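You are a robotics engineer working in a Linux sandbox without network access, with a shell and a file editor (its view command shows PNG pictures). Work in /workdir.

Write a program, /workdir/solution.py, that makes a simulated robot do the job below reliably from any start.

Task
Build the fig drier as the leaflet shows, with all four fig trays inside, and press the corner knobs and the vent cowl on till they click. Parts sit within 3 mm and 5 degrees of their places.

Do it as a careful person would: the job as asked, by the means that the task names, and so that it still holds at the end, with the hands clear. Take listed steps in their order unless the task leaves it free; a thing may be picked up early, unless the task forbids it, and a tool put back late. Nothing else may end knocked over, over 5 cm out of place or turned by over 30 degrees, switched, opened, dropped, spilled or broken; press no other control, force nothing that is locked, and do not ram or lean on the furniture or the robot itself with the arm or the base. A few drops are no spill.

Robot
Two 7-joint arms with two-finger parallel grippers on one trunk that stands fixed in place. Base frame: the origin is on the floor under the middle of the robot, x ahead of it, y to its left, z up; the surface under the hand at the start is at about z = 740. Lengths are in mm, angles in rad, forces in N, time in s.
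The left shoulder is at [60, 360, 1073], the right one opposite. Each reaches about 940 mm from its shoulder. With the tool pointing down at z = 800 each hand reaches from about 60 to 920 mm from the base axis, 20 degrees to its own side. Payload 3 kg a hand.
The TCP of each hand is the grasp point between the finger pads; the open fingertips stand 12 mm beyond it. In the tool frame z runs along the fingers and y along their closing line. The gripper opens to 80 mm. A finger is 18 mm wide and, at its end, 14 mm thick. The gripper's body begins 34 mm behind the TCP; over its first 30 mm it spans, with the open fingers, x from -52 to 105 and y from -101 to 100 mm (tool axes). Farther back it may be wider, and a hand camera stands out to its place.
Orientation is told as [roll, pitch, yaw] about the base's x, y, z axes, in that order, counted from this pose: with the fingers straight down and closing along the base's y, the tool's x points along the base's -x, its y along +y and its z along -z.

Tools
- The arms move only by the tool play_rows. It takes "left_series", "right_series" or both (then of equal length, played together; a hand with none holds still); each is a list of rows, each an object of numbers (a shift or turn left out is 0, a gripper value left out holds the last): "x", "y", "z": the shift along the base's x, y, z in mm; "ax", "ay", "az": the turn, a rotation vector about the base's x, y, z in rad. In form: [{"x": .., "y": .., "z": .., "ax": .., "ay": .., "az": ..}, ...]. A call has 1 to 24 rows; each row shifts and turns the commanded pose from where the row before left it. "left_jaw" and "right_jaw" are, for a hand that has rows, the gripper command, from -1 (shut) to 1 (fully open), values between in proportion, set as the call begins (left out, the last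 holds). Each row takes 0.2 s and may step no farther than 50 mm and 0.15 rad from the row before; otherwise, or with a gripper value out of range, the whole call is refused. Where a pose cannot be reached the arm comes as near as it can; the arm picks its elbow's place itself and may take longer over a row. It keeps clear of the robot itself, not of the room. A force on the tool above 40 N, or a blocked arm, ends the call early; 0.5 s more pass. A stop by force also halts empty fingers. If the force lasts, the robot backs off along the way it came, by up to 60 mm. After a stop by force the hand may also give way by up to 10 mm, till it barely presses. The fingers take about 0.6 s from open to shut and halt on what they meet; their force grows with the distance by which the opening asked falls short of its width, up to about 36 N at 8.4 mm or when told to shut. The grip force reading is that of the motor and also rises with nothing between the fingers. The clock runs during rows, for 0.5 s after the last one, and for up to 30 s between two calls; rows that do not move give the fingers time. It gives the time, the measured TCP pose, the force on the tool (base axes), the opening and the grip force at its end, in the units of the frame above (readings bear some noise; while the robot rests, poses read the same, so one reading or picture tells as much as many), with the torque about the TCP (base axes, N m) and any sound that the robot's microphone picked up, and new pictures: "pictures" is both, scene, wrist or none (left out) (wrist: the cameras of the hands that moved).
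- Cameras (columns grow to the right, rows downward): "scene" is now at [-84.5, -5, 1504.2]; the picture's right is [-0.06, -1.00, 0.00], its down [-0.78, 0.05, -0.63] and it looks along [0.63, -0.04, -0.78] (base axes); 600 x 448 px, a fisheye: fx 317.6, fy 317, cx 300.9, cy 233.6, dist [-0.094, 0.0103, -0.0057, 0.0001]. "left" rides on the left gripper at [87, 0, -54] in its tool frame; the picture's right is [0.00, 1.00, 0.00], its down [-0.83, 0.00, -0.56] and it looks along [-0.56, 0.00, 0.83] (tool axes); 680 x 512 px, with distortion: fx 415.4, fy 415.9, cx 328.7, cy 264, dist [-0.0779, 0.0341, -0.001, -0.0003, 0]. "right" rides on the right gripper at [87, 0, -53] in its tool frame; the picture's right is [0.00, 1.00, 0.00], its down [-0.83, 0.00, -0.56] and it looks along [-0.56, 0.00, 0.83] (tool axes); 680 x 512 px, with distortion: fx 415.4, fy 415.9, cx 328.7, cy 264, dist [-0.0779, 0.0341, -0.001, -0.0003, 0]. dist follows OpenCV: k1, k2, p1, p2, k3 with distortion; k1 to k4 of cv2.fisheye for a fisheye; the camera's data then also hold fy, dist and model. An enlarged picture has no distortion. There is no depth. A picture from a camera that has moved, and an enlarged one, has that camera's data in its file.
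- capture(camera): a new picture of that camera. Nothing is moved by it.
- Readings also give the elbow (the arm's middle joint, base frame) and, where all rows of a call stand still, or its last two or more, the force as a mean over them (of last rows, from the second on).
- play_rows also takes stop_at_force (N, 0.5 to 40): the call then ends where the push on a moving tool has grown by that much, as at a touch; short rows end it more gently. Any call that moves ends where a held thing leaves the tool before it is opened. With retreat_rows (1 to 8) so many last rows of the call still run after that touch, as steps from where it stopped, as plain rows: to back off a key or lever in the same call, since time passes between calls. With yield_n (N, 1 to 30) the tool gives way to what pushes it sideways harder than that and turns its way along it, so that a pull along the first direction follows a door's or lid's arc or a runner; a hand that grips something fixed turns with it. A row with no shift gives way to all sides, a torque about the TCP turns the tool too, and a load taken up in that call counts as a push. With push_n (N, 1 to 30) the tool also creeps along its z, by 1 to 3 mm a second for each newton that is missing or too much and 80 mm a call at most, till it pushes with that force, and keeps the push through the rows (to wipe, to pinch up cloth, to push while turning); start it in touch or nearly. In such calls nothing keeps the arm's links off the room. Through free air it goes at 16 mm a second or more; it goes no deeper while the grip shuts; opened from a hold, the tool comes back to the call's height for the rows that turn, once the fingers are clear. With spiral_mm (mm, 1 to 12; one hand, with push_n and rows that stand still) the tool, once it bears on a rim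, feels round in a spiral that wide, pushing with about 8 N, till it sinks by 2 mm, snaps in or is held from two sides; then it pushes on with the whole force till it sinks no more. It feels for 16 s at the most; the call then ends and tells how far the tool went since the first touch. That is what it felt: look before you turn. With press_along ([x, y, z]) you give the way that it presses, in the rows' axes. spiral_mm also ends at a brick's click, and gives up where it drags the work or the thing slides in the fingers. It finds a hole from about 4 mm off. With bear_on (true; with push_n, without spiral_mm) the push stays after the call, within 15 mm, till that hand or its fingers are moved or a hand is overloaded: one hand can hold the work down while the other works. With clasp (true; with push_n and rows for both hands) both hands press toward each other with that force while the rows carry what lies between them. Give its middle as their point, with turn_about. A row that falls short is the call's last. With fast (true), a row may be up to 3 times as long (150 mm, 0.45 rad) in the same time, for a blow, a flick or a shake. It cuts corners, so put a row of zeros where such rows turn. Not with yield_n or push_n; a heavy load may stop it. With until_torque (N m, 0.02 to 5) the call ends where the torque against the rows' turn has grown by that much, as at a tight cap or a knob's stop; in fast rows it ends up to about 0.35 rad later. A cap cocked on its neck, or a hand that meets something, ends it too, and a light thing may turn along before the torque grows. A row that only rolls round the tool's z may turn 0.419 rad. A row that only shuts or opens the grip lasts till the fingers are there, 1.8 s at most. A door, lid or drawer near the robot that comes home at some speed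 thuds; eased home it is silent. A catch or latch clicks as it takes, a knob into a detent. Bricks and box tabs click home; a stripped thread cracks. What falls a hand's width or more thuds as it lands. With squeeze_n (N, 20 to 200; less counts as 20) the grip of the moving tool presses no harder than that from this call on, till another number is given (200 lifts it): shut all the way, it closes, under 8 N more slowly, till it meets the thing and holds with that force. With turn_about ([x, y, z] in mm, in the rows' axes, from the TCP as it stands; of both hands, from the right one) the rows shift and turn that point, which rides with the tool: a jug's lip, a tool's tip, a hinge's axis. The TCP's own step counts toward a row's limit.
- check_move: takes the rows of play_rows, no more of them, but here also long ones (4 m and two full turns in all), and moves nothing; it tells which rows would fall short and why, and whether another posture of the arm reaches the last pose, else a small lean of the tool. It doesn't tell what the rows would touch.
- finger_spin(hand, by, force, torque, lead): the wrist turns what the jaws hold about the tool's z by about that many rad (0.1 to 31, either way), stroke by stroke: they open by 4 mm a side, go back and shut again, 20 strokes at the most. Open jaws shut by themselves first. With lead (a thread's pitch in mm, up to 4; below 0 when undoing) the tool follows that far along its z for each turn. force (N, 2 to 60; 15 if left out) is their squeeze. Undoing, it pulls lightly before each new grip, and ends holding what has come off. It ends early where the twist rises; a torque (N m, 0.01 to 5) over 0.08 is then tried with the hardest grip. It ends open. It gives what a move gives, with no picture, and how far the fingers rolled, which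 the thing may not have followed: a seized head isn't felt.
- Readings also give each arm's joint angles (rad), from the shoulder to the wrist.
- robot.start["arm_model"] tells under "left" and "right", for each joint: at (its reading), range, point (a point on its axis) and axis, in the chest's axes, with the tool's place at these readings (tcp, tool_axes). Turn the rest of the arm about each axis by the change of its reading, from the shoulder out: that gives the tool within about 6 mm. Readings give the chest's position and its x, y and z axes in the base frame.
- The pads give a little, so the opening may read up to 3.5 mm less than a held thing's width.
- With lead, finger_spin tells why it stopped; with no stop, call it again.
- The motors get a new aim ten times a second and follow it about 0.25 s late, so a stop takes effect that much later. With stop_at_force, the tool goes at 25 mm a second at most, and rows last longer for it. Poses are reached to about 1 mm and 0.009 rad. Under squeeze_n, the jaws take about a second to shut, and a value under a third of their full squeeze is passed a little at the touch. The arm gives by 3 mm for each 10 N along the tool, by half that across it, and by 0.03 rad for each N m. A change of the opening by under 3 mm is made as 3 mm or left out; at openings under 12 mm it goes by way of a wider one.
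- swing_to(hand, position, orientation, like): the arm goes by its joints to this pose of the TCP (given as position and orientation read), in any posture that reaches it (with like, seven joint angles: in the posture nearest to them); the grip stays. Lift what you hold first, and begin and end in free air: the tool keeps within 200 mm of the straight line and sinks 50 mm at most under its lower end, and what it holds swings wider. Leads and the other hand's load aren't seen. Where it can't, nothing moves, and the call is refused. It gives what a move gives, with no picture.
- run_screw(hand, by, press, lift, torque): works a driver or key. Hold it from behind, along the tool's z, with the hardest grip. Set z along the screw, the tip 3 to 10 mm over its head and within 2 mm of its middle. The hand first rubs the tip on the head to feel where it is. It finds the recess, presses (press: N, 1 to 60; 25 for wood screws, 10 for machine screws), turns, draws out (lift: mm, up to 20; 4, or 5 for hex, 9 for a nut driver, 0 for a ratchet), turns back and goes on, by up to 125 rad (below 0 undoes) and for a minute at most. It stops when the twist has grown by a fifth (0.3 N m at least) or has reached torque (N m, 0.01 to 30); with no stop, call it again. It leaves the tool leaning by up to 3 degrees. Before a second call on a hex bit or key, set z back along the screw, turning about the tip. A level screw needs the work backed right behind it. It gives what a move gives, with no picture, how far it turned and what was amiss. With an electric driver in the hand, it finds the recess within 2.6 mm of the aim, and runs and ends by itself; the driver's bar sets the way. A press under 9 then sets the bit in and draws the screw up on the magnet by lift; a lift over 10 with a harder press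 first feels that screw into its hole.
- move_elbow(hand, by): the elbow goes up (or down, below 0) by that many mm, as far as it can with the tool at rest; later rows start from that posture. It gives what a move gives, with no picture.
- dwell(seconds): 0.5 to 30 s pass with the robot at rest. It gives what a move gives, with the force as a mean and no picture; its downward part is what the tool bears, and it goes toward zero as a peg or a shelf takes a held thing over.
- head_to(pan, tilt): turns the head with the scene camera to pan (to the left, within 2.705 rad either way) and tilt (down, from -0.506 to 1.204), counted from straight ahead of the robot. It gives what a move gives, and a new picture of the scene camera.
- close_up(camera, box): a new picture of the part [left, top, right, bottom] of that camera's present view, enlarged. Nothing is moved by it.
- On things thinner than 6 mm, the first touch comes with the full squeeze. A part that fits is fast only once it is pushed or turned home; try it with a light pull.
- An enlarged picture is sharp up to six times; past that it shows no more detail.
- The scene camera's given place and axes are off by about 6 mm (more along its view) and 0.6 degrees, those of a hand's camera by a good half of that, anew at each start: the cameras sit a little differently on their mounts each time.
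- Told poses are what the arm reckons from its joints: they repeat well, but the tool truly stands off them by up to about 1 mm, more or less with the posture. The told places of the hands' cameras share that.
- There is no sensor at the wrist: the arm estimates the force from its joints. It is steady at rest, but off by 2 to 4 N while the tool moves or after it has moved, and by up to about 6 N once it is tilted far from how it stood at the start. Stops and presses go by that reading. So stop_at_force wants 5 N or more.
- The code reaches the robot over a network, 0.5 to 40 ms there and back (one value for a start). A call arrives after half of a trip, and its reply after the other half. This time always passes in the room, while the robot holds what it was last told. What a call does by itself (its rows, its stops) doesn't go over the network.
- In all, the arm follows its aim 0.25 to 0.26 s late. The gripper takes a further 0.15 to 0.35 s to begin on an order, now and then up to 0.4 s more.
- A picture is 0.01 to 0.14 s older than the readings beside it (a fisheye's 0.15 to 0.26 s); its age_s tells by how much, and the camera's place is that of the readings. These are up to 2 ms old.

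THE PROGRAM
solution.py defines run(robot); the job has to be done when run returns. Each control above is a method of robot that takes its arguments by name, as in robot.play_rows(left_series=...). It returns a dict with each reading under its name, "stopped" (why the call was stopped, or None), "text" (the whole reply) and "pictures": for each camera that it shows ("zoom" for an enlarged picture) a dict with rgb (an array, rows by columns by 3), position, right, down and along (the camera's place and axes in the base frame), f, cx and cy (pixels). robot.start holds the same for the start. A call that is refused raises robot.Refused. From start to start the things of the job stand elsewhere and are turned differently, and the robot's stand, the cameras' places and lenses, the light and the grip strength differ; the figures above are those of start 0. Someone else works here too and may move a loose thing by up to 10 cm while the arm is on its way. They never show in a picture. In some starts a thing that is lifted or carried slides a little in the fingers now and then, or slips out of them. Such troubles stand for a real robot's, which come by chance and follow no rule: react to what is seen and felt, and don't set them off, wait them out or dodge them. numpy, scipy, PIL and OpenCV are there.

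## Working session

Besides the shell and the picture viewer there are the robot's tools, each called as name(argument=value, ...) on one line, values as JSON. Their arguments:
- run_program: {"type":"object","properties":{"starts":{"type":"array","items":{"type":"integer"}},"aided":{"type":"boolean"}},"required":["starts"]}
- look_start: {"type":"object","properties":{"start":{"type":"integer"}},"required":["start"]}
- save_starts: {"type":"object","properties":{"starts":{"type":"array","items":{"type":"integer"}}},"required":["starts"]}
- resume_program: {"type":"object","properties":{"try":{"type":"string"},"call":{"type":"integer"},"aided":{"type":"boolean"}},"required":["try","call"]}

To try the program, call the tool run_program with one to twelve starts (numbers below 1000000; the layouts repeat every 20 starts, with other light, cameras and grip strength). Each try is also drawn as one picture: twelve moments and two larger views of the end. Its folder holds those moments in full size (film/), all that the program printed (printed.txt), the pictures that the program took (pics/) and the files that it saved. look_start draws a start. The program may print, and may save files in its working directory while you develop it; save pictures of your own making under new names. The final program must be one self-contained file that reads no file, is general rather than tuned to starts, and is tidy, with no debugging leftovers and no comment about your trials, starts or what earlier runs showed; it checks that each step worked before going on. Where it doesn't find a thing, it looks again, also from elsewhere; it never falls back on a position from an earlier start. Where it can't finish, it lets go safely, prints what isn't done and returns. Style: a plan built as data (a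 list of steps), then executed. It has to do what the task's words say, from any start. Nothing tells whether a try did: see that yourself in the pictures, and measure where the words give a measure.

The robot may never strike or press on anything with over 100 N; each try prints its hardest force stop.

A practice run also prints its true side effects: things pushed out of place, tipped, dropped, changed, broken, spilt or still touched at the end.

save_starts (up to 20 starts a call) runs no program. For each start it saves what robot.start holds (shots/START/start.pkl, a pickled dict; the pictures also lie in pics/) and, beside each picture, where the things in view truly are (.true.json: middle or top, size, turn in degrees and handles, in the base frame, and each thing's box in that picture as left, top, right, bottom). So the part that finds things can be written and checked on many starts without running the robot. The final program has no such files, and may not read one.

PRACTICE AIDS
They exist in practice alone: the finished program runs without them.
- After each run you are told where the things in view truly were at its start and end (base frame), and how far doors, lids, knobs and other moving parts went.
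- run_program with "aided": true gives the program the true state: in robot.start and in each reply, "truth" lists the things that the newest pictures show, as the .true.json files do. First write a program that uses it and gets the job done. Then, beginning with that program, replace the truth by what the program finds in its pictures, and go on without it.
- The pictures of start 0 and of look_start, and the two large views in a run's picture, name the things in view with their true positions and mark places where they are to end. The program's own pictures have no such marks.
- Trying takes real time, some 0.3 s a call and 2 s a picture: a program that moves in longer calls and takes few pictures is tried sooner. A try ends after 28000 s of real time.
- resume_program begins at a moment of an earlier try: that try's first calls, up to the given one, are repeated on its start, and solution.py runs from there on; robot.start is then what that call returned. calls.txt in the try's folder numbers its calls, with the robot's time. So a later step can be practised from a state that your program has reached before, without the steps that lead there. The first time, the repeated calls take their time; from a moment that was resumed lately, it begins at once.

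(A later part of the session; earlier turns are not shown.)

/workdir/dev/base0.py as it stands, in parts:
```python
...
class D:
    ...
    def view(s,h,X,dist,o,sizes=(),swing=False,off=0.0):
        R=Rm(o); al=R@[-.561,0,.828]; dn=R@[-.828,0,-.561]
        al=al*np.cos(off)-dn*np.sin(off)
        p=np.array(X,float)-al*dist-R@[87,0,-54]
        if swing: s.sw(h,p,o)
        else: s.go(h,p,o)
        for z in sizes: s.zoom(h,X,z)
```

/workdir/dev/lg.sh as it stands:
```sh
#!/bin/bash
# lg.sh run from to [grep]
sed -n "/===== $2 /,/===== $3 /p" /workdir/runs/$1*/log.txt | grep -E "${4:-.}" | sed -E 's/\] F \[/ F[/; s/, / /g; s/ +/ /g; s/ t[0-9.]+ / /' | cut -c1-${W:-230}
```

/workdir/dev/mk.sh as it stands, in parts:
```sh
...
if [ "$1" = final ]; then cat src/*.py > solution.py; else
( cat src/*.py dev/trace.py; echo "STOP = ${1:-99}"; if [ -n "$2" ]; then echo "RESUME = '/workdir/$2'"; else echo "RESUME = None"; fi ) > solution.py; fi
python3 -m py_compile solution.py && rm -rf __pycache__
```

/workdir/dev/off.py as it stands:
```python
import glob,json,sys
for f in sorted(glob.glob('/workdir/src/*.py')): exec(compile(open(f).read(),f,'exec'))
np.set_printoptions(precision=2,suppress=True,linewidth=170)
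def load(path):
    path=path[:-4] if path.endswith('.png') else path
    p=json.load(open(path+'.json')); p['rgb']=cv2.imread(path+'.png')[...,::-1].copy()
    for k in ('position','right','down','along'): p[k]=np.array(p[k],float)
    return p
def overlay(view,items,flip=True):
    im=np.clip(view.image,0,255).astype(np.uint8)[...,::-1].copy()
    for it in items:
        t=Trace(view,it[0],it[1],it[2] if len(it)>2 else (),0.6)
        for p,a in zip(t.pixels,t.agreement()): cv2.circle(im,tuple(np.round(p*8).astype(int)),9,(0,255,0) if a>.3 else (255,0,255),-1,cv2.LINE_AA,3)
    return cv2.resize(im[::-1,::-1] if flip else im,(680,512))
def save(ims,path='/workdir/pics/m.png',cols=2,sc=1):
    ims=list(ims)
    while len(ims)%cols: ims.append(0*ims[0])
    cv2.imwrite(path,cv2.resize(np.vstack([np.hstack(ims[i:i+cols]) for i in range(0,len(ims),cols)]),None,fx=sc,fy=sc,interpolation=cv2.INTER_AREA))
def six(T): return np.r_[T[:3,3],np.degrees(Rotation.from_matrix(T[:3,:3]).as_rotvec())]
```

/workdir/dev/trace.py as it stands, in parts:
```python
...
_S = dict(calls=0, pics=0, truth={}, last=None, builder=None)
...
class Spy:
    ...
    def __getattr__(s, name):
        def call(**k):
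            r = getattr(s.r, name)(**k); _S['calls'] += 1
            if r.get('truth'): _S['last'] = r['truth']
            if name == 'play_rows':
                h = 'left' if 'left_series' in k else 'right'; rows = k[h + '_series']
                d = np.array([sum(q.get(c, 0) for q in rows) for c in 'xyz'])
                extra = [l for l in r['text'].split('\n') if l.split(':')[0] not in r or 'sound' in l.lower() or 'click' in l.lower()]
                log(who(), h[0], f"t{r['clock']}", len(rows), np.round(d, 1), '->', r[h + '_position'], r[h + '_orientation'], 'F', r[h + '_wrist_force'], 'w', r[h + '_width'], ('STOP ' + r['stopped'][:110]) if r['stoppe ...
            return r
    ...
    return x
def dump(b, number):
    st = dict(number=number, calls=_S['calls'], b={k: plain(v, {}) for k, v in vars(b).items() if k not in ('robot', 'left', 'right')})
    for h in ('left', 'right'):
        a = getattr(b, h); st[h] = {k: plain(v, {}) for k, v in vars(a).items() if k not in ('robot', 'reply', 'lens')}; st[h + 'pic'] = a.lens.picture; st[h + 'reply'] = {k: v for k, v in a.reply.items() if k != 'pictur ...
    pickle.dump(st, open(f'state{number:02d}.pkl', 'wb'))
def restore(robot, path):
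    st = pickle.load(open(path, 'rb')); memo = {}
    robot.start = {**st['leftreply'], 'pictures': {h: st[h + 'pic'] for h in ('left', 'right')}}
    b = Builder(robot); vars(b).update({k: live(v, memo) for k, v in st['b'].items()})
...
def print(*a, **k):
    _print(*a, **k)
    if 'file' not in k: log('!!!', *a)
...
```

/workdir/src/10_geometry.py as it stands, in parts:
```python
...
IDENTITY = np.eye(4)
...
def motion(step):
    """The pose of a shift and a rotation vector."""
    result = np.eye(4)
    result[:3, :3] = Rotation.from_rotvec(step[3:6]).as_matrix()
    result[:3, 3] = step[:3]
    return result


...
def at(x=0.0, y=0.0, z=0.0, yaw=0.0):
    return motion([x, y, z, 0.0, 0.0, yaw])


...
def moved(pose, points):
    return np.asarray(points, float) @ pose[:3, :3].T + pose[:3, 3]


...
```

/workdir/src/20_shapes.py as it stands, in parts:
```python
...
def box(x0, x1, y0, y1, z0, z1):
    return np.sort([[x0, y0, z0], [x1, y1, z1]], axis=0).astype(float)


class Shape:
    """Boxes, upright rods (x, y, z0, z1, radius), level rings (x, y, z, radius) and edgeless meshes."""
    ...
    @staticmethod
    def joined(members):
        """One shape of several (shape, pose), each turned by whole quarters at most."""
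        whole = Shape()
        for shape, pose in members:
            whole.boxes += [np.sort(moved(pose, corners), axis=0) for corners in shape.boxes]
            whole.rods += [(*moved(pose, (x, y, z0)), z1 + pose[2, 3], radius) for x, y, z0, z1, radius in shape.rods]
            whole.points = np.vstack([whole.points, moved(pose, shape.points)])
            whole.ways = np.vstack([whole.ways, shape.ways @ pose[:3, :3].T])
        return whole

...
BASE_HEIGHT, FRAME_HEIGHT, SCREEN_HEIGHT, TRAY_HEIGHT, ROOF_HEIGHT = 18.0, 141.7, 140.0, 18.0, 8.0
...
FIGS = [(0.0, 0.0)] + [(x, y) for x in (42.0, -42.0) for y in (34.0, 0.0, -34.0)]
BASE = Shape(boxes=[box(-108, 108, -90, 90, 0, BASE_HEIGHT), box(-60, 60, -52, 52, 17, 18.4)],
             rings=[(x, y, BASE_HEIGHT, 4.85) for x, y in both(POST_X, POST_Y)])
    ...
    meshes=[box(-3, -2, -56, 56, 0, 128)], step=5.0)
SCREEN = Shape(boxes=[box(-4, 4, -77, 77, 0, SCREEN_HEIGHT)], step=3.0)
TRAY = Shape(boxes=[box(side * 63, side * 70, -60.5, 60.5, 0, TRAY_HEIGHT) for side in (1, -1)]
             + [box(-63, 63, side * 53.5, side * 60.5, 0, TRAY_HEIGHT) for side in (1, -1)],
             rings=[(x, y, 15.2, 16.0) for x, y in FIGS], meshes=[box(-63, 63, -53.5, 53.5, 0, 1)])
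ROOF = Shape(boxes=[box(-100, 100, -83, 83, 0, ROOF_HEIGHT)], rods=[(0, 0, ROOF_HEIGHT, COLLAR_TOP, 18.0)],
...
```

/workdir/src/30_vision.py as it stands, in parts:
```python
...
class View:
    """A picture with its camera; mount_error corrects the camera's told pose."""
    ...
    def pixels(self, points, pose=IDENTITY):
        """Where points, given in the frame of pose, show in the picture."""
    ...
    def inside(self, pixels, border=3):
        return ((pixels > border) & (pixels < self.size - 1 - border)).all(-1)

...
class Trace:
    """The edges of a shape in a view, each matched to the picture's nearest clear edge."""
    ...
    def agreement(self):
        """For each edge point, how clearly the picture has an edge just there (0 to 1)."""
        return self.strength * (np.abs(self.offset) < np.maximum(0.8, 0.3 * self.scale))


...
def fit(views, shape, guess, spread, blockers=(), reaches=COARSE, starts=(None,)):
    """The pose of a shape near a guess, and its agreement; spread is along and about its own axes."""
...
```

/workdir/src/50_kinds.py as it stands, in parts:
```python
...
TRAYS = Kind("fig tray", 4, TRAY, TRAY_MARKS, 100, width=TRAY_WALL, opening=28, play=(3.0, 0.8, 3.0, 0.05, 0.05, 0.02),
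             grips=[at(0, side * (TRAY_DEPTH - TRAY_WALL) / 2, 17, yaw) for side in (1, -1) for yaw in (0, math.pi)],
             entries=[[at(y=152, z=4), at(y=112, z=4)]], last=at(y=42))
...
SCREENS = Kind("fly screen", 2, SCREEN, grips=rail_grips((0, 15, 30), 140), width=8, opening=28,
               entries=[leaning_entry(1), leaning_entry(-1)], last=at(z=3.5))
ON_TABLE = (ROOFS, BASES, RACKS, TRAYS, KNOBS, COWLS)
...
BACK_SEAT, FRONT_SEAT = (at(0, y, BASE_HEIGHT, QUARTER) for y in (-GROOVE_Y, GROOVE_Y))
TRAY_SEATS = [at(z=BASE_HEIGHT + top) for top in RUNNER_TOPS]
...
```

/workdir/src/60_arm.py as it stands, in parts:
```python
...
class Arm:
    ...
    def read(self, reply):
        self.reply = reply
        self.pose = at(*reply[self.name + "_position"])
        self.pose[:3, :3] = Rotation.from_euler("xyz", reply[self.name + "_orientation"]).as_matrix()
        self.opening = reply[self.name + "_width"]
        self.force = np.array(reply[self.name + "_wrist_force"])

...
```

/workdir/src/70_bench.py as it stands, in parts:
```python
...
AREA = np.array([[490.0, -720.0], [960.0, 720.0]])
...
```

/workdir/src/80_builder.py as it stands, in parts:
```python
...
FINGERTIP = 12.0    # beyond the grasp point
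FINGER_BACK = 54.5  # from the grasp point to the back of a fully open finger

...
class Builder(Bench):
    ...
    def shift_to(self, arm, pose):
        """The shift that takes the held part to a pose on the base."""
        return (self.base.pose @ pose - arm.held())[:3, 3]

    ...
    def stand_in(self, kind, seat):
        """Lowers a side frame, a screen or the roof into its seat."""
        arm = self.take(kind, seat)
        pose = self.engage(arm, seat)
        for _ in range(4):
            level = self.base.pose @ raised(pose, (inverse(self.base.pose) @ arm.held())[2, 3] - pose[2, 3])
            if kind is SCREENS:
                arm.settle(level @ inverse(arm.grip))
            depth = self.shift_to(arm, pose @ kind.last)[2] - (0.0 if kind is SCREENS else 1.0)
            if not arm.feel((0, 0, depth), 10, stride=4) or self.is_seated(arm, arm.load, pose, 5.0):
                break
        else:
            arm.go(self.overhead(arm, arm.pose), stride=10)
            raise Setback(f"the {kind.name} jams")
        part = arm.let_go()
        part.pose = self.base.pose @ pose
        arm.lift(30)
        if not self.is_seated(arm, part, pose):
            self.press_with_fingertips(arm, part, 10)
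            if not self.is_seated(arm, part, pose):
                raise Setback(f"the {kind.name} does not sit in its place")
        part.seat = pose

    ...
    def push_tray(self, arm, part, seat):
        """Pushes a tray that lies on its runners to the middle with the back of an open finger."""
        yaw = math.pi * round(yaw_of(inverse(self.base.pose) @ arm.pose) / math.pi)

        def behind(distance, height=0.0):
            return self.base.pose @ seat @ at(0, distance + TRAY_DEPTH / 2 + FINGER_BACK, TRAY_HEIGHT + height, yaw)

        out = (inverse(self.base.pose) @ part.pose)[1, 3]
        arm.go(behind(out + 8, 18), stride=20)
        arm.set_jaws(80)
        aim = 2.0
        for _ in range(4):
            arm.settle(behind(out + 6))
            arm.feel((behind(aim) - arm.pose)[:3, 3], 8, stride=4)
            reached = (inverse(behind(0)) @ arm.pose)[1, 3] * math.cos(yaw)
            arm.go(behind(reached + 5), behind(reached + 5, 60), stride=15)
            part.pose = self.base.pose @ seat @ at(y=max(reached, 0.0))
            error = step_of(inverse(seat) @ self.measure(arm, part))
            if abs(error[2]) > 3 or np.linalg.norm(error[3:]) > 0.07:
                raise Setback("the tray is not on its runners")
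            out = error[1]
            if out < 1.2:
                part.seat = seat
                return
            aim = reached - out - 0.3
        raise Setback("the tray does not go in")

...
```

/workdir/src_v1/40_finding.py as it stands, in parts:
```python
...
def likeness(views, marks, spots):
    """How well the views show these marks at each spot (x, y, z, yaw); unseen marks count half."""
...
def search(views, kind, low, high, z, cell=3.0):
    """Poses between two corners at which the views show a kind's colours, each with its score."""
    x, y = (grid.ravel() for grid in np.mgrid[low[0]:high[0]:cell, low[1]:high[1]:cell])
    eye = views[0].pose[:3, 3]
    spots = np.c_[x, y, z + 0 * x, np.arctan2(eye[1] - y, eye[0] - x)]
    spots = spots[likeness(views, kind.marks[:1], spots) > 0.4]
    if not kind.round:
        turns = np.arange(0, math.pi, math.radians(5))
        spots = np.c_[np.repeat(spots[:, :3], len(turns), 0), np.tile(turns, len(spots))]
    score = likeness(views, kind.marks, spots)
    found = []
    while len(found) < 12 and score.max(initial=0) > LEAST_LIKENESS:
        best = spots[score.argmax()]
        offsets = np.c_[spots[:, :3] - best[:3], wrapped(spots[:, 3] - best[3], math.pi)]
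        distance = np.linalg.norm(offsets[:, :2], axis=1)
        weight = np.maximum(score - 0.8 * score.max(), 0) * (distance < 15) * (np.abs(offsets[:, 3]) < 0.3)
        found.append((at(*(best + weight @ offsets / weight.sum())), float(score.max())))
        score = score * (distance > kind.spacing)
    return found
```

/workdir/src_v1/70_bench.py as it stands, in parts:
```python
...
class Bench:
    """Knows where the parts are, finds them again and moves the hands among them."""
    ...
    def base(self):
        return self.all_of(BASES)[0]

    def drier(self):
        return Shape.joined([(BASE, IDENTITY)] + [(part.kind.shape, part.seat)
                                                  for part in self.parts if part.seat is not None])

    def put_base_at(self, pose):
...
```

View /workdir/pics/m.png

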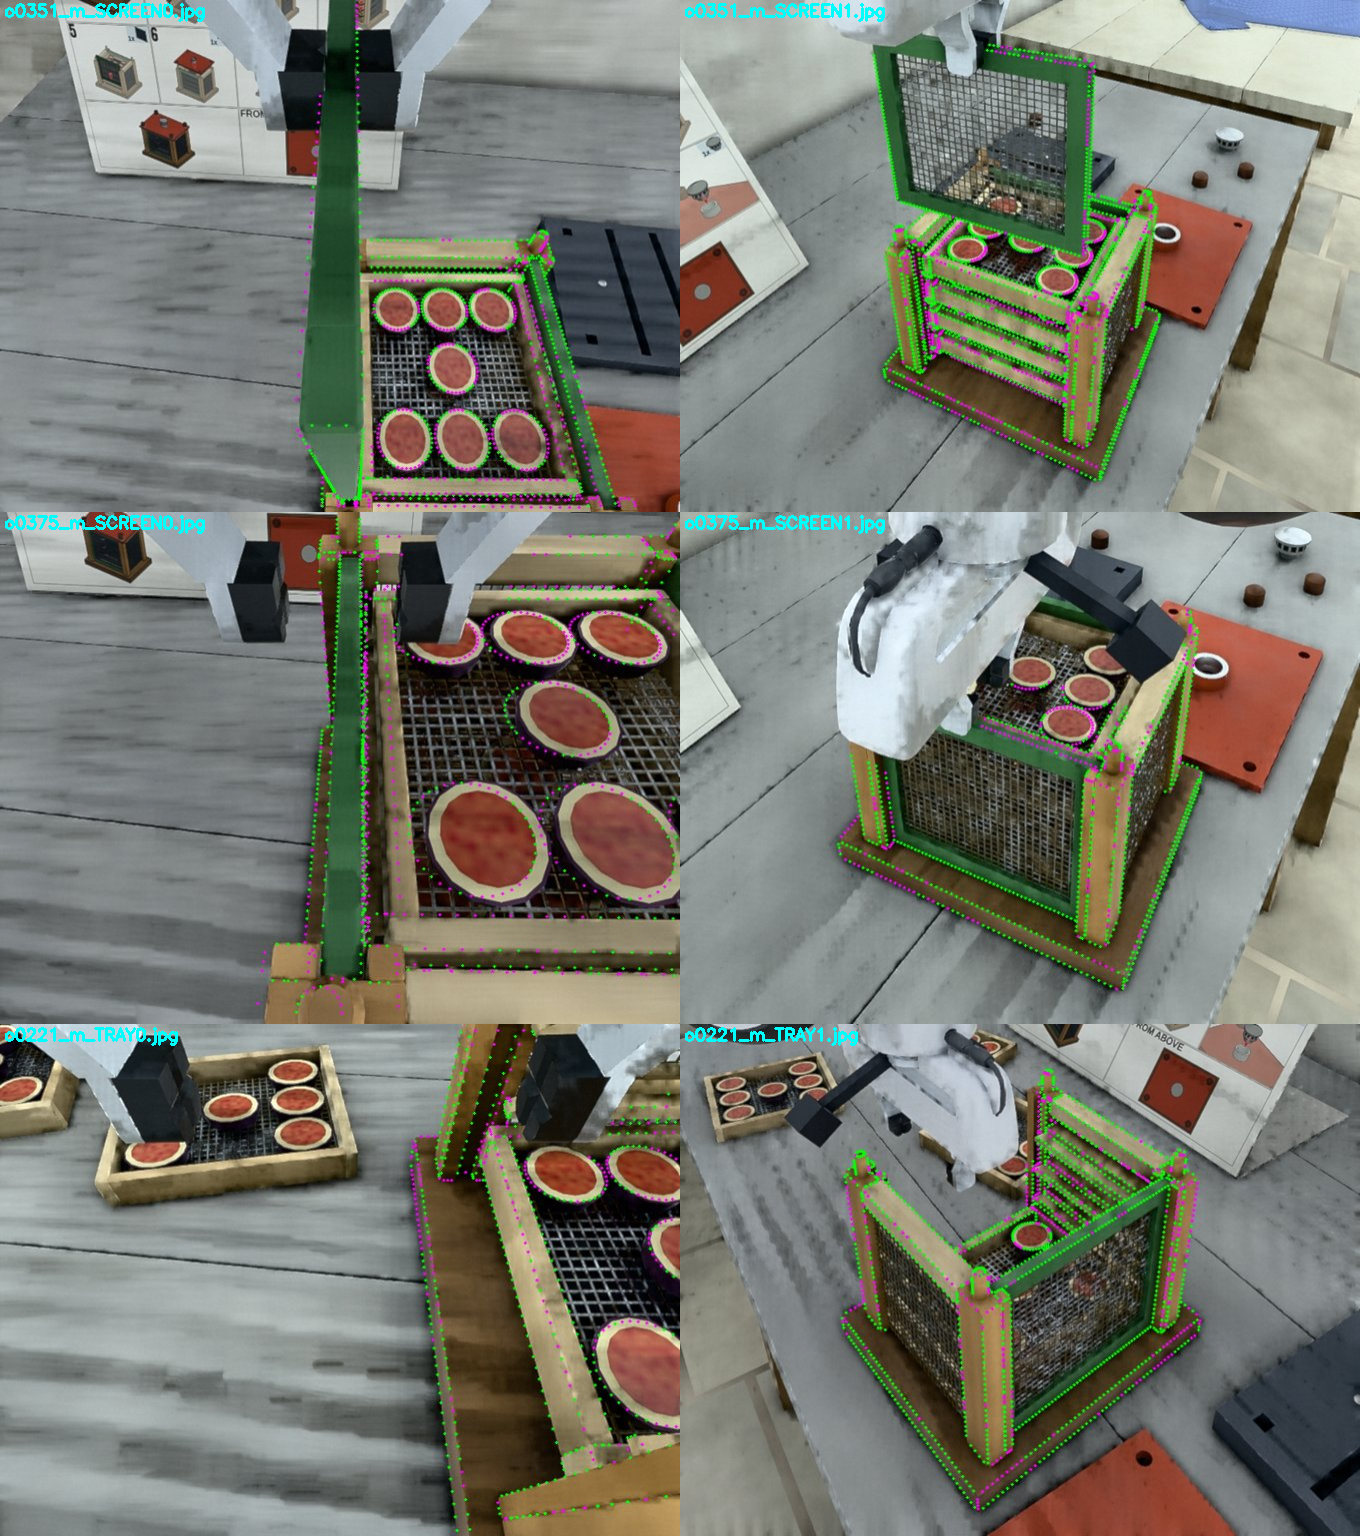

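```bash
cd /workdir && ls runs/011_start0/pics | tr '\n' ' ' | sed 's/[0-9]*_zoom.json//g' | cut -c1-600; python3 - <<'E'
import cv2,glob,numpy as np
r='/workdir/runs/011_start0/'
a=cv2.imread(r+'o0333_m_TRAY0.jpg'); b=cv2.imread(r+'o0194_TRAY0.jpg')
c=cv2.imread(r+'o0259_m_TRAY0.jpg'); d=cv2.imread(r+'o0203_m_TRAY0.jpg')
cv2.imwrite('/workdir/pics/m.png',np.vstack([np.hstack([a,b]),np.hstack([c,d])]))
E
```

```text
 186_zoom.png  189_zoom.png  193_zoom.png  200_zoom.png  201_zoom.png  206_zoom.png  207_zoom.png  214_zoom.png  215_zoom.png  218_zoom.png  221_zoom.png  230_zoom.png  231_zoom.png  235_zoom.png  236_zoom.png  249_zoom.png  250_zoom.png  258_zoom.png  259_zoom.png  261_zoom.png  264_zoom.png  271_zoom.png  272_zoom.png  274_zoom.png  275_zoom.png  278_zoom.png  279_zoom.png  290_zoom.png  291_zoom.png  295_zoom.png  296_zoom.png  298_zoom.png  301_zoom.png  308_zoom.png  309_zoom.png  311_zoom.png  312_zoom.png  315_zoom.png  316_zoom.png  327_zoom.png  328_zoom.png  333_zoom.png  334_zoom.pn
```

View /workdir/pics/m.png

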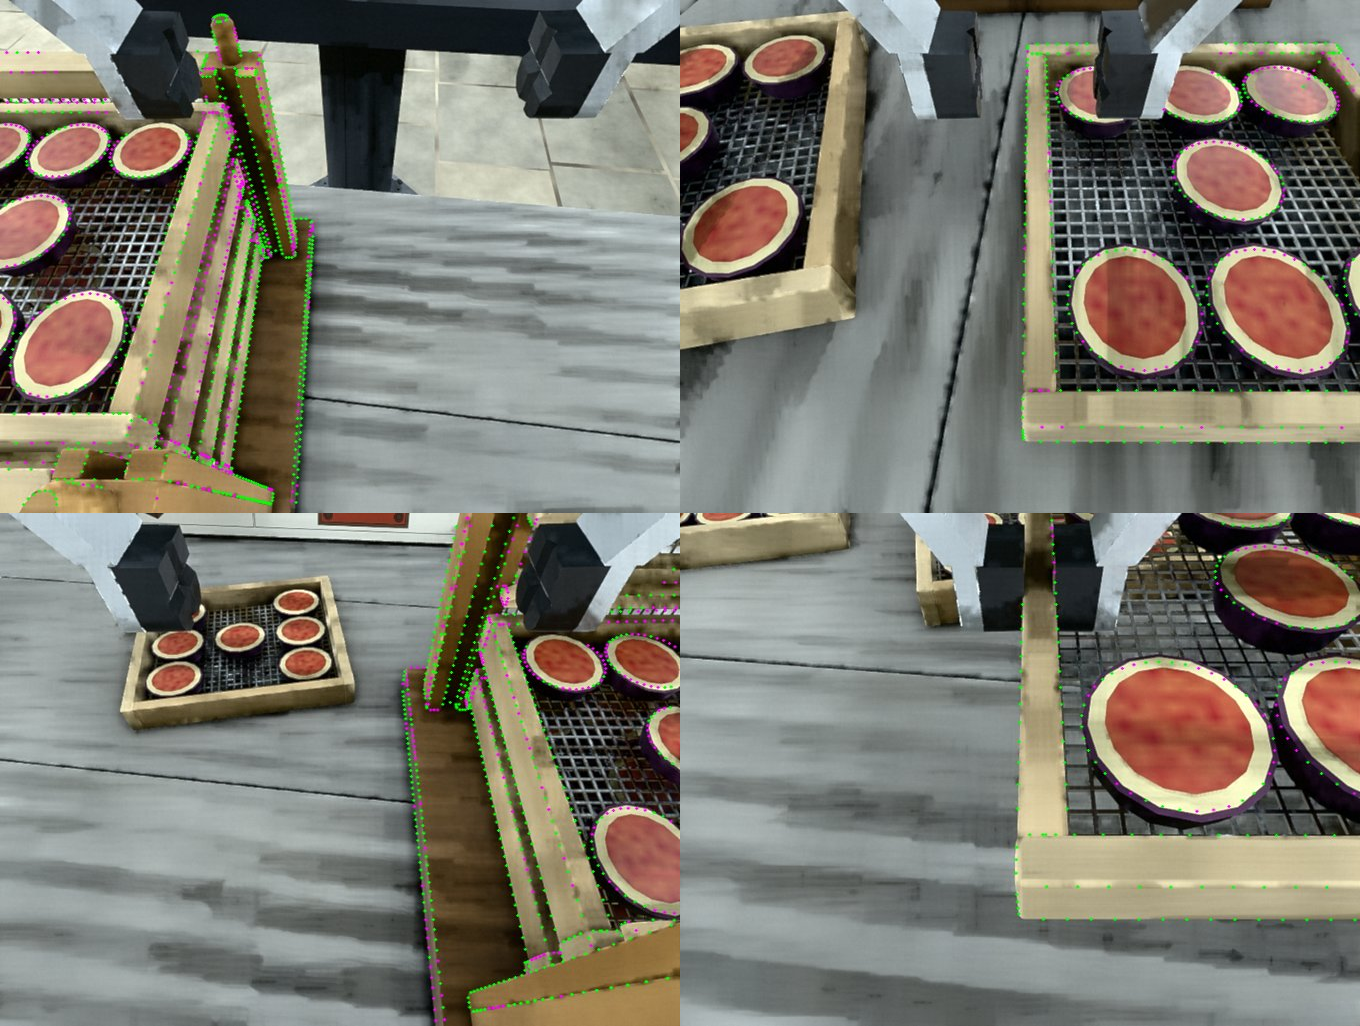

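```bash
cd /workdir && cat > dev/m3.py <<'E'
exec(open('/workdir/dev/off.py').read())
import pickle
st=pickle.load(open('runs/011_start0/state08.pkl','rb'))
me=st['left']['mount_error']
R='runs/011_start0/pics/'
WALLS=Shape(boxes=TRAY.boxes[:4],meshes=TRAY.boxes[4:],step=2)
for ids,g in (((218,221),at(615.6,155.4,740,np.radians(94.7))),((261,264),None),((298,301),None)):
    vs=[View(load(R+f'{i}_zoom.png'),me) for i in ids]
    if g is None: g=search(vs[:1],TRAYS,*AREA,740)[0][0]
    pose,q=fit(vs,WALLS,g,(6,6,.5,.002,.002,.06))
    print(six(pose),q)
    sc={(r,z):np.concatenate([Trace(v,Shape(rings=[(x,y,z,r) for x,y in FIGS]),pose,[(WALLS,pose)],0.6).agreement() for v in vs]).mean() for r in np.arange(14.5,17,.25) for z in np.arange(12,18,.5)}
    print([(float(k[0]),float(k[1]),round(float(v),2)) for k,v in sorted(sc.items(),key=lambda e:-e[1])[:4]])
# screen bars
me=st['left']['mount_error']
fs=sorted(glob.glob(R+'*_zoom.png'))
v=View(load(R+'201_zoom.png'),me)
pose,q=fit([v],SCREEN,motion([688.5,-129.6,945.5,0,0,np.radians(95.4)]),(3,3,3,.01,.01,.01)); print(six(pose),q)
for name,mk in (('side',lambda w:Shape(boxes=[box(-4,4,s*77,s*(77-w),20,120) for s in (1,-1)],step=2)),('top',lambda w:Shape(boxes=[box(-4,4,-60,60,140-w,140)],step=2)),('bot',lambda w:Shape(boxes=[box(-4,4,-60,60,0,w)],step=2))):
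    print(name,[(float(w),round(float(Trace(v,mk(w),pose,(),0.6).agreement().mean()),2)) for w in np.arange(10,18,1.0)])
E
python3 dev/m3.py
```

```text
bash:  2777 Killed                     python3 dev/m3.py
```

```bash
cd /workdir && python3 - <<'E'
p='src/40_finding.py'; s=open(p).read()
s=s.replace('''    spots = spots[likeness(views, kind.marks[:1], spots) > 0.4]
''','''    spots = spots[np.any([view.inside(view.pixels(spots[:, :3])) for view in views], axis=0)]
    spots = spots[likeness(views, kind.marks[:1], spots) > 0.4]
''')
s=s.replace('''    score = likeness(views, kind.marks, spots)
''','''    score = np.concatenate([likeness(views, kind.marks, some) for some in np.array_split(spots, 1 + len(spots) // 50000)])
''')
open(p,'w').write(s)
E
python3 dev/m3.py
```

```text
[615.67 155.37 740.68  -0.13   0.15  94.69] 0.7777095437049866
[(16.0, 15.5, 0.55), (16.0, 16.0, 0.51), (15.75, 15.0, 0.51), (16.25, 15.5, 0.5)]
[825.15 342.93 739.19  -0.04   0.25  19.74] 0.4994167685508728
[(15.0, 17.5, 0.58), (14.75, 17.5, 0.56), (15.25, 17.5, 0.51), (14.5, 17.5, 0.49)]
[612.08 377.42 738.53   0.2   -0.24 173.  ] 0.3989132344722748
[(15.0, 17.5, 0.52), (15.25, 17.5, 0.51), (15.0, 17.0, 0.51), (14.75, 17.5, 0.47)]
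[ 689.32 -132.18  945.24    0.03    0.25   96.14] 0.6153792142868042
side [(10.0, 0.33), (11.0, 0.33), (12.0, 0.53), (13.0, 0.63), (14.0, 0.45), (15.0, 0.42), (16.0, 0.46), (17.0, 0.46)]
top [(10.0, 0.32), (11.0, 0.29), (12.0, 0.32), (13.0, 0.55), (14.0, 0.29), (15.0, 0.28), (16.0, 0.54), (17.0, 0.49)]
bot [(10.0, 0.35), (11.0, 0.33), (12.0, 0.51), (13.0, 0.68), (14.0, 0.55), (15.0, 0.37), (16.0, 0.48), (17.0, 0.61)]
```

```bash
cd /workdir && python3 - <<'E'
p='src/20_shapes.py'; s=open(p).read()
s=s.replace('''SCREEN = Shape(boxes=[box(-4, 4, -77, 77, 0, SCREEN_HEIGHT)], step=3.0)''','''SCREEN = Shape(boxes=[box(-4, 4, side * 64, side * 77, 0, SCREEN_HEIGHT) for side in (1, -1)]
               + [box(-4, 4, -64, 64, z, z + 13) for z in (0, SCREEN_HEIGHT - 13)],
               meshes=[box(-0.5, 0.5, -64, 64, 13, SCREEN_HEIGHT - 13)], step=3.0)''')
s=s.replace("(x, y, 15.2, 16.0)","(x, y, 15.6, 16.0)")
s=s.replace('''    def joined(members):
        """One shape of several (shape, pose), each turned by whole quarters at most."""
        whole = Shape()
        for shape, pose in members:
            whole.boxes += [np.sort(moved(pose, corners), axis=0) for corners in shape.boxes]
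''','''    def joined(members, edgeless=()):
        """One shape of several (shape, pose), each turned by whole quarters at most."""
        whole = Shape()
        for shape, pose in (*members, *edgeless):
            whole.boxes += [np.sort(moved(pose, corners), axis=0) for corners in shape.boxes]
        for shape, pose in members:
''')
open(p,'w').write(s)
p='src/70_bench.py'; s=open(p).read()
s=s.replace('''        return Shape.joined([(BASE, IDENTITY)] + [(part.kind.shape, part.seat)
                                                  for part in self.parts if part.seat is not None])
''','''        """What is built so far. The trays lie too loosely in it to be measured by."""
        built = [(part.kind.shape, part.seat) for part in self.parts if part.seat is not None]
        return Shape.joined([(BASE, IDENTITY)] + [member for member in built if member[0] is not TRAY],
                            [member for member in built if member[0] is TRAY])
''')
open(p,'w').write(s)
p='src/80_builder.py'; s=open(p).read()
s=s.replace("FINGER_BACK = 54.5  #","FINGER_BACK = 53.0  #")
s=s.replace('''            depth = self.shift_to(arm, pose @ kind.last)[2] - (0.0 if kind is SCREENS else 1.0)
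''','''            above_trays = self.base.pose[2, 3] + TRAY_SEATS[-1][2, 3] + TRAY_HEIGHT + FINGERTIP + 3
            depth = self.shift_to(arm, pose)[2] - 1.0
            if seat is FRONT_SEAT:
                depth = max(depth, above_trays - arm.pose[2, 3])
''')
s=s.replace("        aim = 2.0\n","        aim = -0.3\n").replace("            if out < 1.2:","            if out < 1.8:")
s=s.replace("            aim = reached - out - 0.3\n","            aim = min(aim, reached - out)\n")
open(p,'w').write(s)
p='src/50_kinds.py'; s=open(p).read()
s=s.replace(", last=at(z=3.5))",")")
open(p,'w').write(s)
p='dev/trace.py'; s=open(p).read()
s=s.replace("def dump(b, number):\n","def state_of(b, number):\n")
s=s.replace("""st[h + 'pic'] = a.lens.picture;""","""st[h + 'pic'] = {**a.lens.picture, 'rgb': None};""")
s=s.replace("""    pickle.dump(st, open(f'state{number:02d}.pkl', 'wb'))
def restore(robot, path):
    st = pickle.load(open(path, 'rb')); memo = {}
""","""    return st
def dump(b, number): pickle.dump(state_of(b, number), open(f'state{number:02d}.pkl', 'wb'))
_measure = Bench.measure
def measure(self, arm, part):
    st = pickle.loads(pickle.dumps(state_of(self, 0))); st.update(arm=arm.name, part=self.parts.index(part)); _S['shots'] = st['shots'] = []
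    try: return _measure(self, arm, part)
    finally: st['truth'] = _S['last']; pickle.dump(st, open('measures.pkl', 'ab')); _S['shots'] = []
Bench.measure = measure
def restore(robot, path):
    st = pickle.load(open(path, 'rb')) if isinstance(path, str) else path; memo = {}
    for h in ('left', 'right'): st[h + 'pic']['rgb'] = np.zeros((512, 680, 3), np.uint8)
""")
s=s.replace("""            if name == 'play_rows':""","""            if name == 'close_up': _S.setdefault('shots', []).append({k: v for k, v in r['pictures']['zoom'].items() if k != 'rgb'})
            if name == 'play_rows':""")
s=s.replace("""(('STOP ' + r""","""(('STOP ' + r""").replace("r['stopped'][:110]","r['stopped'].replace('the force on the tool changed by as much as was asked', 'touch')[:90]")
open(p,'w').write(s)
E
dev/mk.sh 99 runs/011_start0/state12.pkl; sed -n 336,340p runs/011_start0/calls.txt
```

```text
336 455.3 s play_rows
337 455.4 s close_up
338 455.4 s close_up
339 459.9 s play_rows
340 463.3 s play_rows
```

resume_program(try="011_start0", call=338, aided=true)

```text
start 0: the program ran to its end; ended at 612 s after 104 calls; force stops 0; side effects: drier knob is still touched; picture: runs/012_start0/film.png
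truly, at the start (base frame, mm): drier base middle [759.0, -65.0, 749.0], turned 7.0 degrees; side frame middle [835.0, -236.0, 835.0], turned 90.0 degrees; side frame middle [835.0, -384.0, 835.0], turned -90.0 degrees; fly screen middle [835.0, -280.0, 815.0], turned 0.0 degrees; fly screen middle [835.0, -330.0, 815.0], turned 0.0 degrees; fig tray middle [616.0, 154.0, 749.0], turned -85.0 degrees; fig tray middle [615.0, 377.0, 749.0], turned 173.0 degrees; fig tray middle [798.0, 152.0, 749.0], turned 106.0 degrees; fig tray middle [828.0, 343.0, 749.0], turned -160.0 degrees; drier roof middle [623.0, -284.0, 752.0], turned -89.0 degrees; corner knob middle [552.0, -106.0, 750.0], turned -34.0 degrees; corner knob middle [921.0, -467.0, 750.0], turned 43.0 degrees; corner knob middle [580.0, -500.0, 750.0], turned 2.0 degrees; corner knob middle [827.0, -459.0, 750.0], turned 3.0 degrees; vent cowl middle [624.0, -561.0, 758.0], turned 54.0 degrees
truly, at the end (base frame, mm): drier base middle [684.0, -60.0, 749.0], turned 3.0 degrees; side frame middle [608.0, -63.0, 831.0], turned -176.0 degrees; side frame middle [773.0, -52.0, 852.0], turned 4.0 degrees; fly screen middle [690.0, -125.0, 828.0], turned 4.0 degrees; fig tray middle [687.0, -60.0, 775.0], turned 4.0 degrees; fig tray middle [693.0, -56.0, 810.0], turned -176.0 degrees; fig tray middle [692.0, -58.0, 829.0], turned 4.0 degrees; fig tray middle [696.0, -58.0, 792.0], turned -176.0 degrees; drier roof middle [685.0, -57.0, 924.0], turned 4.0 degrees; corner knob middle [763.0, 17.0, 938.0], turned -87.0 degrees; vent cowl middle [624.0, -561.0, 758.0], turned 54.0 degrees; leaflet middle [1049.0, 188.0, 873.0], turned -88.0 degrees
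press corner knob 1 on: the corner knob has not clicked home
press corner knob 1 on: the corner knob is not seen at the drier
press corner knob 1 on: the corner knob is not seen at the drier
press corner knob 1 on: the corner knob is not seen at the drier
FAILED at 14 press corner knob 1 on
```

```bash
cd /workdir && dev/lg.sh 012 12 13 'adj|STOP|!!!'; dev/lg.sh 012 13 15 | head -64
```

```text
351 adj measure SCREEN q 0.67 0.78 0.69 0.63 [-0.6 0.0 -1.9 -0.0 -0.0 -0.2] [0.1 0.5 -0.4 -0.2 -0.3 -0.6] [-0.3 0.2 1.4 -0.1 0.0 0.0] at [675.1 4.9 949.6 -0.2 -0.2 96.3] rel [3.2 68.5 210.2 -0.3 -0.3 89.8] true [675.0 4.0] z950.0 
356 adj measure SCREEN q 0.73 0.81 0.74 0.59 [0.3 0.5 0.5 0.2 -0.2 0.0] [0.1 -0.1 -0.0 0.1 -0.0 -0.0] [-0.3 -0.0 -0.0 -0.1 0.0 0.0] at [671.7 2.5 891.7 0.3 0.1 96.2] rel [-0.1 66.4 151.6 0.1 0.2 89.6] true [672.0 2.0] z891.0 yaw7.
363 adj measure SCREEN q 0.70 0.86 0.77 0.75 [0.3 -0.3 0.1 -0.1 -0.0 0.1] [-1.8 -0.2 -0.6 -0.0 0.8 0.2] [-0.2 -0.2 0.0 0.0 0.0 -0.2] at [672.2 1.9 757.4 -0.5 0.4 96.8] rel [-0.0 65.6 17.4 -0.5 0.5 90.2] true [672.0 2.0] z758.0 yaw
363 ===== 13 set the roof on the pegs 89s
364 travel<visit r 11 [-109. -285. 41.9] -> [562.7 -282.6 974.9] [0.0 -0.005 0.007 F[-0.4 1.0 1.0] w 27.8 
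365 fit candidates<visit ROOF q=0.88 [ 622.31 -282.53 739.55 0.04 0.04 90.4 ] d [ 0.09 -0.12 -0.52 0.05 -0. 0.06] true [623.0 -284.0] z740.0 yaw-89.0 tilt0
366 set_jaws<pick r 2 [0. 0. 0.] -> [562.7 -281.8 975.0] [-0.002 -0.005 0.007 F[-0.7 0.9 1.6] w 59.8 
367 pick<take r 7 [ 59.6 -0.7 -178. ] -> [622.5 -283.4 797.2] [0.007 0.002 0.009 F[-1.5 2.1 2.2] w 59.8 
368 fit sight<pick ROOF q=0.86 [ 622.58 -282.45 739.46 0.04 -0.07 90.44] d [ 0.08 -0.27 -0.09 -0.02 -0.07 0.04] true [623.0 -284.0] z740.0 yaw-89.0 tilt0
369 settle<pick r 1 [ 0.1 0.9 -13.2] -> [622.5 -282.0 783.9] [-0.002 0.002 0.009 F[-1.9 0.6 3.8] w 59.8 
370 feel<pick r 5 [ 0. 0. -22.] -> [622.7 -282.5 761.4] [-0.002 0.002 0.009 F[-2.1 0.2 2.2] w 59.8 
371 set_jaws<pick r 2 [0. 0. 0.] -> [622.7 -282.6 761.4] [-0.004 0.002 0.009 F[-1.0 0.2 1.6] w 35.8 
372 pick<take r 3 [ 0. 0. 30.] -> [622.5 -282.6 791.4] [-0.002 0.003 0.009 F[-1.7 -0.6 -0.8] w 35.8 
373 travel<line_up r 18 [ 57.1 219. 183.7] -> [680.0 -62.6 974.9] [-0.005 -0.001 1.679 F[-0.7 1.2 0.5] w 35.5 
375 adj measure ROOF q 0.29 0.62 0.66 0.35 [0.6 1.9 -0.2 -0.2 0.1 -0.3] [-0.1 -0.4 -4.4 -1.1 -2.5 -0.1] [-0.6 -2.1 0.4 -0.0 0.0 0.3] at [680.8 -61.6 948.0 1.8 4.1 -173.8] rel [0.6 -0.7 208.4 -2.1 -4.2 179.8] true [680.0 -63.0] z94
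375 adj measure ROOF q 0.61 0.86 0.67 0.73 [-0.1 -0.1 0.7 -0.1 0.1 0.2] [0.6 -0.2 -5.6 0.1 -0.3 -0.3] [0.1 -0.3 -1.0 -0.0 0.0 -0.1] at [680.2 -61.8 946.8 0.3 0.5 -174.1] rel [0.6 1.3 206.2 -0.3 -0.6 179.2] true [680.0 -63.0] z946.
376 settle<engage r 2 [ -0.3 -1.2 -25.3] -> [679.9 -63.9 949.9] [0.002 -0.003 1.695 F[-1.0 0.0 -0.5] w 35.5 
377 settle<engage r 1 [0. 0. 0.] -> [680.0 -63.7 949.9] [0.004 0.005 1.695 F[-0.2 0.4 0.3] w 35.5 
378 engage<stand_in r 7 [ 0. -0. -9.] -> [679.8 -63.6 940.5] [0.004 0.005 1.695 F[-1.7 0.1 -1.2] w 35.5 
380 adj measure ROOF q 0.50 0.82 0.65 0.82 [0.1 -1.0 -0.1 -0.1 0.0 -0.3] [-0.0 -0.1 -0.3 0.0 0.2 -0.1] [-0.1 0.9 0.2 0.1 -0.0 0.3] at [679.9 -63.1 912.2 -0.5 -0.3 -173.2] rel [0.0 0.7 171.7 -0.5 -0.0 -179.6] true [680.0 -64.0] z91
381 feel<stand_in r 4 [ 0. 0. -13.] -> [679.8 -64.1 928.6] [0.002 0.005 1.695 F[-0.4 2.3 1.3] w 35.5 
382 set_jaws<let_go r 2 [0. 0. 0.] -> [680.0 -64.1 928.2] [0.0 0.009 1.7 F[1.1 1.8 5.1] w 59.5 
383 stand_in<carry_out r 3 [ 0. 0. 30.] -> [679.7 -63.8 957.6] [0.002 0.009 1.702 F[-2.5 1.7 1.2] w 59.5 
385 adj measure ROOF q 0.00 0.80 0.73 0.84 [-0.1 0.8 0.2 0.0 0.0 0.1] [-0.1 -0.6 -0.7 -0.2 -0.0 0.6] [0.2 -0.5 0.1 0.0 -0.0 -0.0] at [680.0 -63.2 899.5 -0.1 0.1 -173.0] rel [0.2 -0.2 158.8 -0.0 0.3 -179.5] true [680.0 -64.0] z900.
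385 ===== 14 press corner knob 1 on 155s
386 travel<visit r 17 [-108.8 -361.7 17.5] -> [570.6 -425.5 975.5] [-0.004 0.003 -0.265 F[-0.6 1.3 2.0] w 59.5 
387 fit candidates<visit KNOB q=0.51 [ 628.13 -440. 739.82 -0.01 0. 165.56] d [ 0.55 -0.41 -0.25 -0. 0.01 0. ] true [628.0 -442.0] z740.0 yaw-95.0 tilt0
387 fit candidates<visit KNOB q=0.21 [ 506.57 -530.32 740.05 0. 0. 97.85] d [ 1.18 -2.88 -0.01 0. -0. 0. ] true [580.0 -500.0] z740.0 yaw2.0 tilt0
387 fit candidates<visit KNOB q=0.17 [ 502.59 -557.47 740.08 0. 0. 96.57] d [-0.38 1.34 0.02 0. -0. -0. ] true [580.0 -500.0] z740.0 yaw2.0 tilt0
388 set_jaws<pick r 2 [0. 0. 0.] -> [570.6 -425.6 975.5] [-0.004 0.003 -0.264 F[-0.4 1.4 1.8] w 41.6 
389 pick<take r 7 [ 57.5 -14.4 -185.7] -> [628.0 -439.5 789.9] [0.005 -0.003 -0.262 F[-1.9 1.5 2.2] w 41.6 
390 fit sight<pick KNOB q=0.72 [ 628.79 -440.44 738.94 0. -0. 105.08] d [-0.59 -0.53 -0.87 -0. -0. 0. ] true [628.0 -442.0] z740.0 yaw-95.0 tilt0
391 settle<pick r 1 [ 0.8 -0.9 -14. ] -> [628.9 -440.7 776.0] [0.003 0.003 -0.262 F[-2.1 1.5 1.3] w 41.6 
392 feel<pick r 5 [ 0. 0. -22.] -> [628.8 -440.5 753.8] [0.003 0.003 -0.262 F[-1.0 -0.4 0.9] w 41.6 
393 set_jaws<pick r 2 [0. 0. 0.] -> [628.8 -440.5 753.8] [-0.004 0.002 -0.26 F[-1.7 0.4 4.3] w 21.1 
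394 pick<take r 3 [ 0. 0. 30.] -> [628.4 -441.0 784.8] [-0.006 0.002 -0.26 F[-0.5 0.4 1.0] w 21.1 
395 travel<line_up r 18 [127.1 455.1 190.3] -> [755.8 14.8 974.3] [0.004 0.0 0.375 F[-1.4 0.6 2.0] w 21.1 
397 adj measure KNOB q 0.75 0.66 0.70 0.73 [-0.9 0.2 -1.1 0.0 0.0 0.3] [0.7 1.0 0.3 0.0 0.3 -0.0] [1.2 -0.5 0.1 0.0 -0.0 -0.2] at [756.0 16.0 959.6 0.5 0.0 141.5] rel [85.8 69.3 220.1 0.5 -0.2 134.7] true [756.0 15.0] z960.0 yaw-5
398 settle<engage r 2 [ -1.7 -1.5 -39.2] -> [754.1 12.8 935.3] [-0.002 -0.007 0.382 F[-0.9 2.1 1.2] w 21.1 
399 engage<press_on r 6 [-0. -0. -8.] -> [754.2 13.0 927.6] [-0.002 -0.007 0.382 F[-1.1 -0.2 2.3] w 21.1 
401 adj measure KNOB q 0.96 0.57 0.70 0.00 [0.1 0.1 0.1 0.0 -0.1 0.0] [-0.5 0.1 0.5 0.0 0.2 0.0] [-0.2 -0.2 -0.1 -0.0 -0.0 -0.1] at [754.0 14.0 913.4 0.0 0.2 141.9] rel [83.8 67.6 173.7 0.1 0.1 135.1] true [754.0 13.0] z914.0 yaw-
402 press<press_on r 6 [ 0. 0. -8.4] -> [754.3 13.0 923.3] [-0.002 -0.011 0.383 F[1.1 0.9 8.1] w 21.1 
403 press<press_on r 1 [0. 0. 4.1] -> [753.8 13.0 923.4] [-0.002 -0.007 0.383 F[0.2 1.5 3.0] w 21.1 
404 press<press_on r 5 [ 0. 0. -6.6] -> [754.8 13.1 923.2] [-0.002 -0.012 0.382 F[-1.1 0.9 11.1] w 21.1 
405 press<press_on r 1 [0. 0. 6.4] -> [753.9 13.0 923.4] [-0.002 -0.007 0.384 F[-1.6 1.3 3.0] w 21.1 
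406 press<press_on r 6 [ 0. 0. -9.] -> [755.2 13.5 923.1] [0.0 -0.016 0.382 F[-2.0 1.9 13.9] w 21.1 
407 press<press_on r 1 [0. 0. 8.7] -> [753.8 12.6 923.4] [-0.002 -0.007 0.384 F[-0.7 0.4 3.2] w 21.1 
408 press<press_on r 8 [ 0. 0. -11.4] -> [755.5 13.1 922.1] [0.0 -0.014 0.382 F[-1.2 -1.6 16.4] w 21.1 
409 press<press_on r 2 [ 0. 0. 10.1] -> [754.6 13.0 922.2] [-0.002 -0.011 0.382 F[1.6 0.6 2.8] w 21.1 
410 set_jaws<let_go r 2 [0. 0. 0.] -> [754.4 13.0 921.3] [0.002 -0.002 0.382 F[-0.7 1.2 0.8] w 41.9 
411 press_on<carry_out r 3 [ 0. 0. 30.] -> [754.0 12.5 951.7] [0.002 -0.002 0.382 F[-2.1 2.7 1.3] w 41.9 
412 set_jaws<press_with_fingertips r 2 [0. 0. 0.] -> [753.9 12.6 951.6] [0.002 -0.002 0.382 F[0.0 2.7 2.8] w 0.0 
413 feel<press_with_fingertips r 20 [ 0. 0. -40.] -> [755.0 12.6 941.1] [0.002 -0.002 0.382 F[-0.3 1.0 2.9] w 0.0 STOP stopped in row 9 (right hand): touch; the commanded pose now lies on the row's line as fa 
414 press<press_with_fingertips r 8 [ 0. 0. -11.] -> [755.4 12.7 940.9] [0.002 -0.011 0.383 F[-2.8 -1.6 18.1] w 0.0 
415 press<press_with_fingertips r 2 [ 0. 0. 10.8] -> [754.2 12.3 941.3] [0.0 -0.004 0.382 F[1.2 0.8 4.9] w 0.0 
416 press_with_fingertips<press_on r 3 [ 0. 0. 25.] -> [754.0 12.9 965.1] [0.002 -0.002 0.382 F[-1.6 2.0 1.4] w 0.0 
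418 adj measure KNOB q 1.00 0.55 0.72 0.66 [0.1 -0.1 0.1 0.0 0.1 -0.0] [-0.8 -0.2 -0.9 0.2 0.2 0.0] [-0.1 -0.1 -0.3 -0.0 0.0 0.0] at [755.1 13.7 907.1 -0.4 0.3 141.9] rel [84.6 67.3 167.4 -0.4 0.2 135.1] true [755.0 13.0] z908.0 y
418 !!! press corner knob 1 on: the corner knob has not clicked home
419 withdraw<travel r 13 [-235.2 -327.4 247.4] -> [518.8 -314.6 1212.0] [-0.009 -0.457 1.002 F[0.1 2.3 1.4] w 0.0 
420 travel<visit l 11 [ 176.3 -178.6 -242.1] -> [695.2 7.1 976.2] [0.002 0.0 0.112 F[-0.8 0.4 -1.1] w 80.0 
421 fit sight<visit KNOB q=0.75 [756.04 13.71 908.69 -0.96 0.52 141.88] d [-0.72 -0.53 1.59 -0.02 0.46 0. ] true [755.0 13.0] z908.0 yaw-58.0 tilt0
422 set_jaws<pick l 2 [0. 0. 0.] -> [695.2 7.2 976.2] [0.002 0.0 0.112 F[-0.8 0.4 -1.1] w 41.9 
423 pick<take l 3 [ 60.7 6.7 -17.5] -> [756.9 14.4 959.6] [-0.016 -0.007 0.126 F[-0.7 -0.4 0.5] w 41.9 
424 fit sight<pick KNOB q=0.76 [754.97 14.11 909.29 0.19 0.07 141.88] d [ 1.08 0.34 0.62 -0.04 -0.94 -0. ] true [755.0 13.0] z908.0 yaw-58.0 tilt0
425 settle<pick l 1 [ -1.9 -0.3 -13.3] -> [754.3 13.4 945.6] [0.004 -0.002 0.117 F[-0.8 -0.4 -0.8] w 41.9 
426 settle<pick l 1 [1. 1. 1.] -> [755.0 14.8 946.7] [0.004 -0.002 0.117 F[0.4 -0.4 -1.1] w 41.9 
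427 settle<pick l 1 [ 0. -1. 0.] -> [755.0 13.8 946.5] [0.004 -0.002 0.117 F[-0.5 0.3 -2.2] w 41.9 
```

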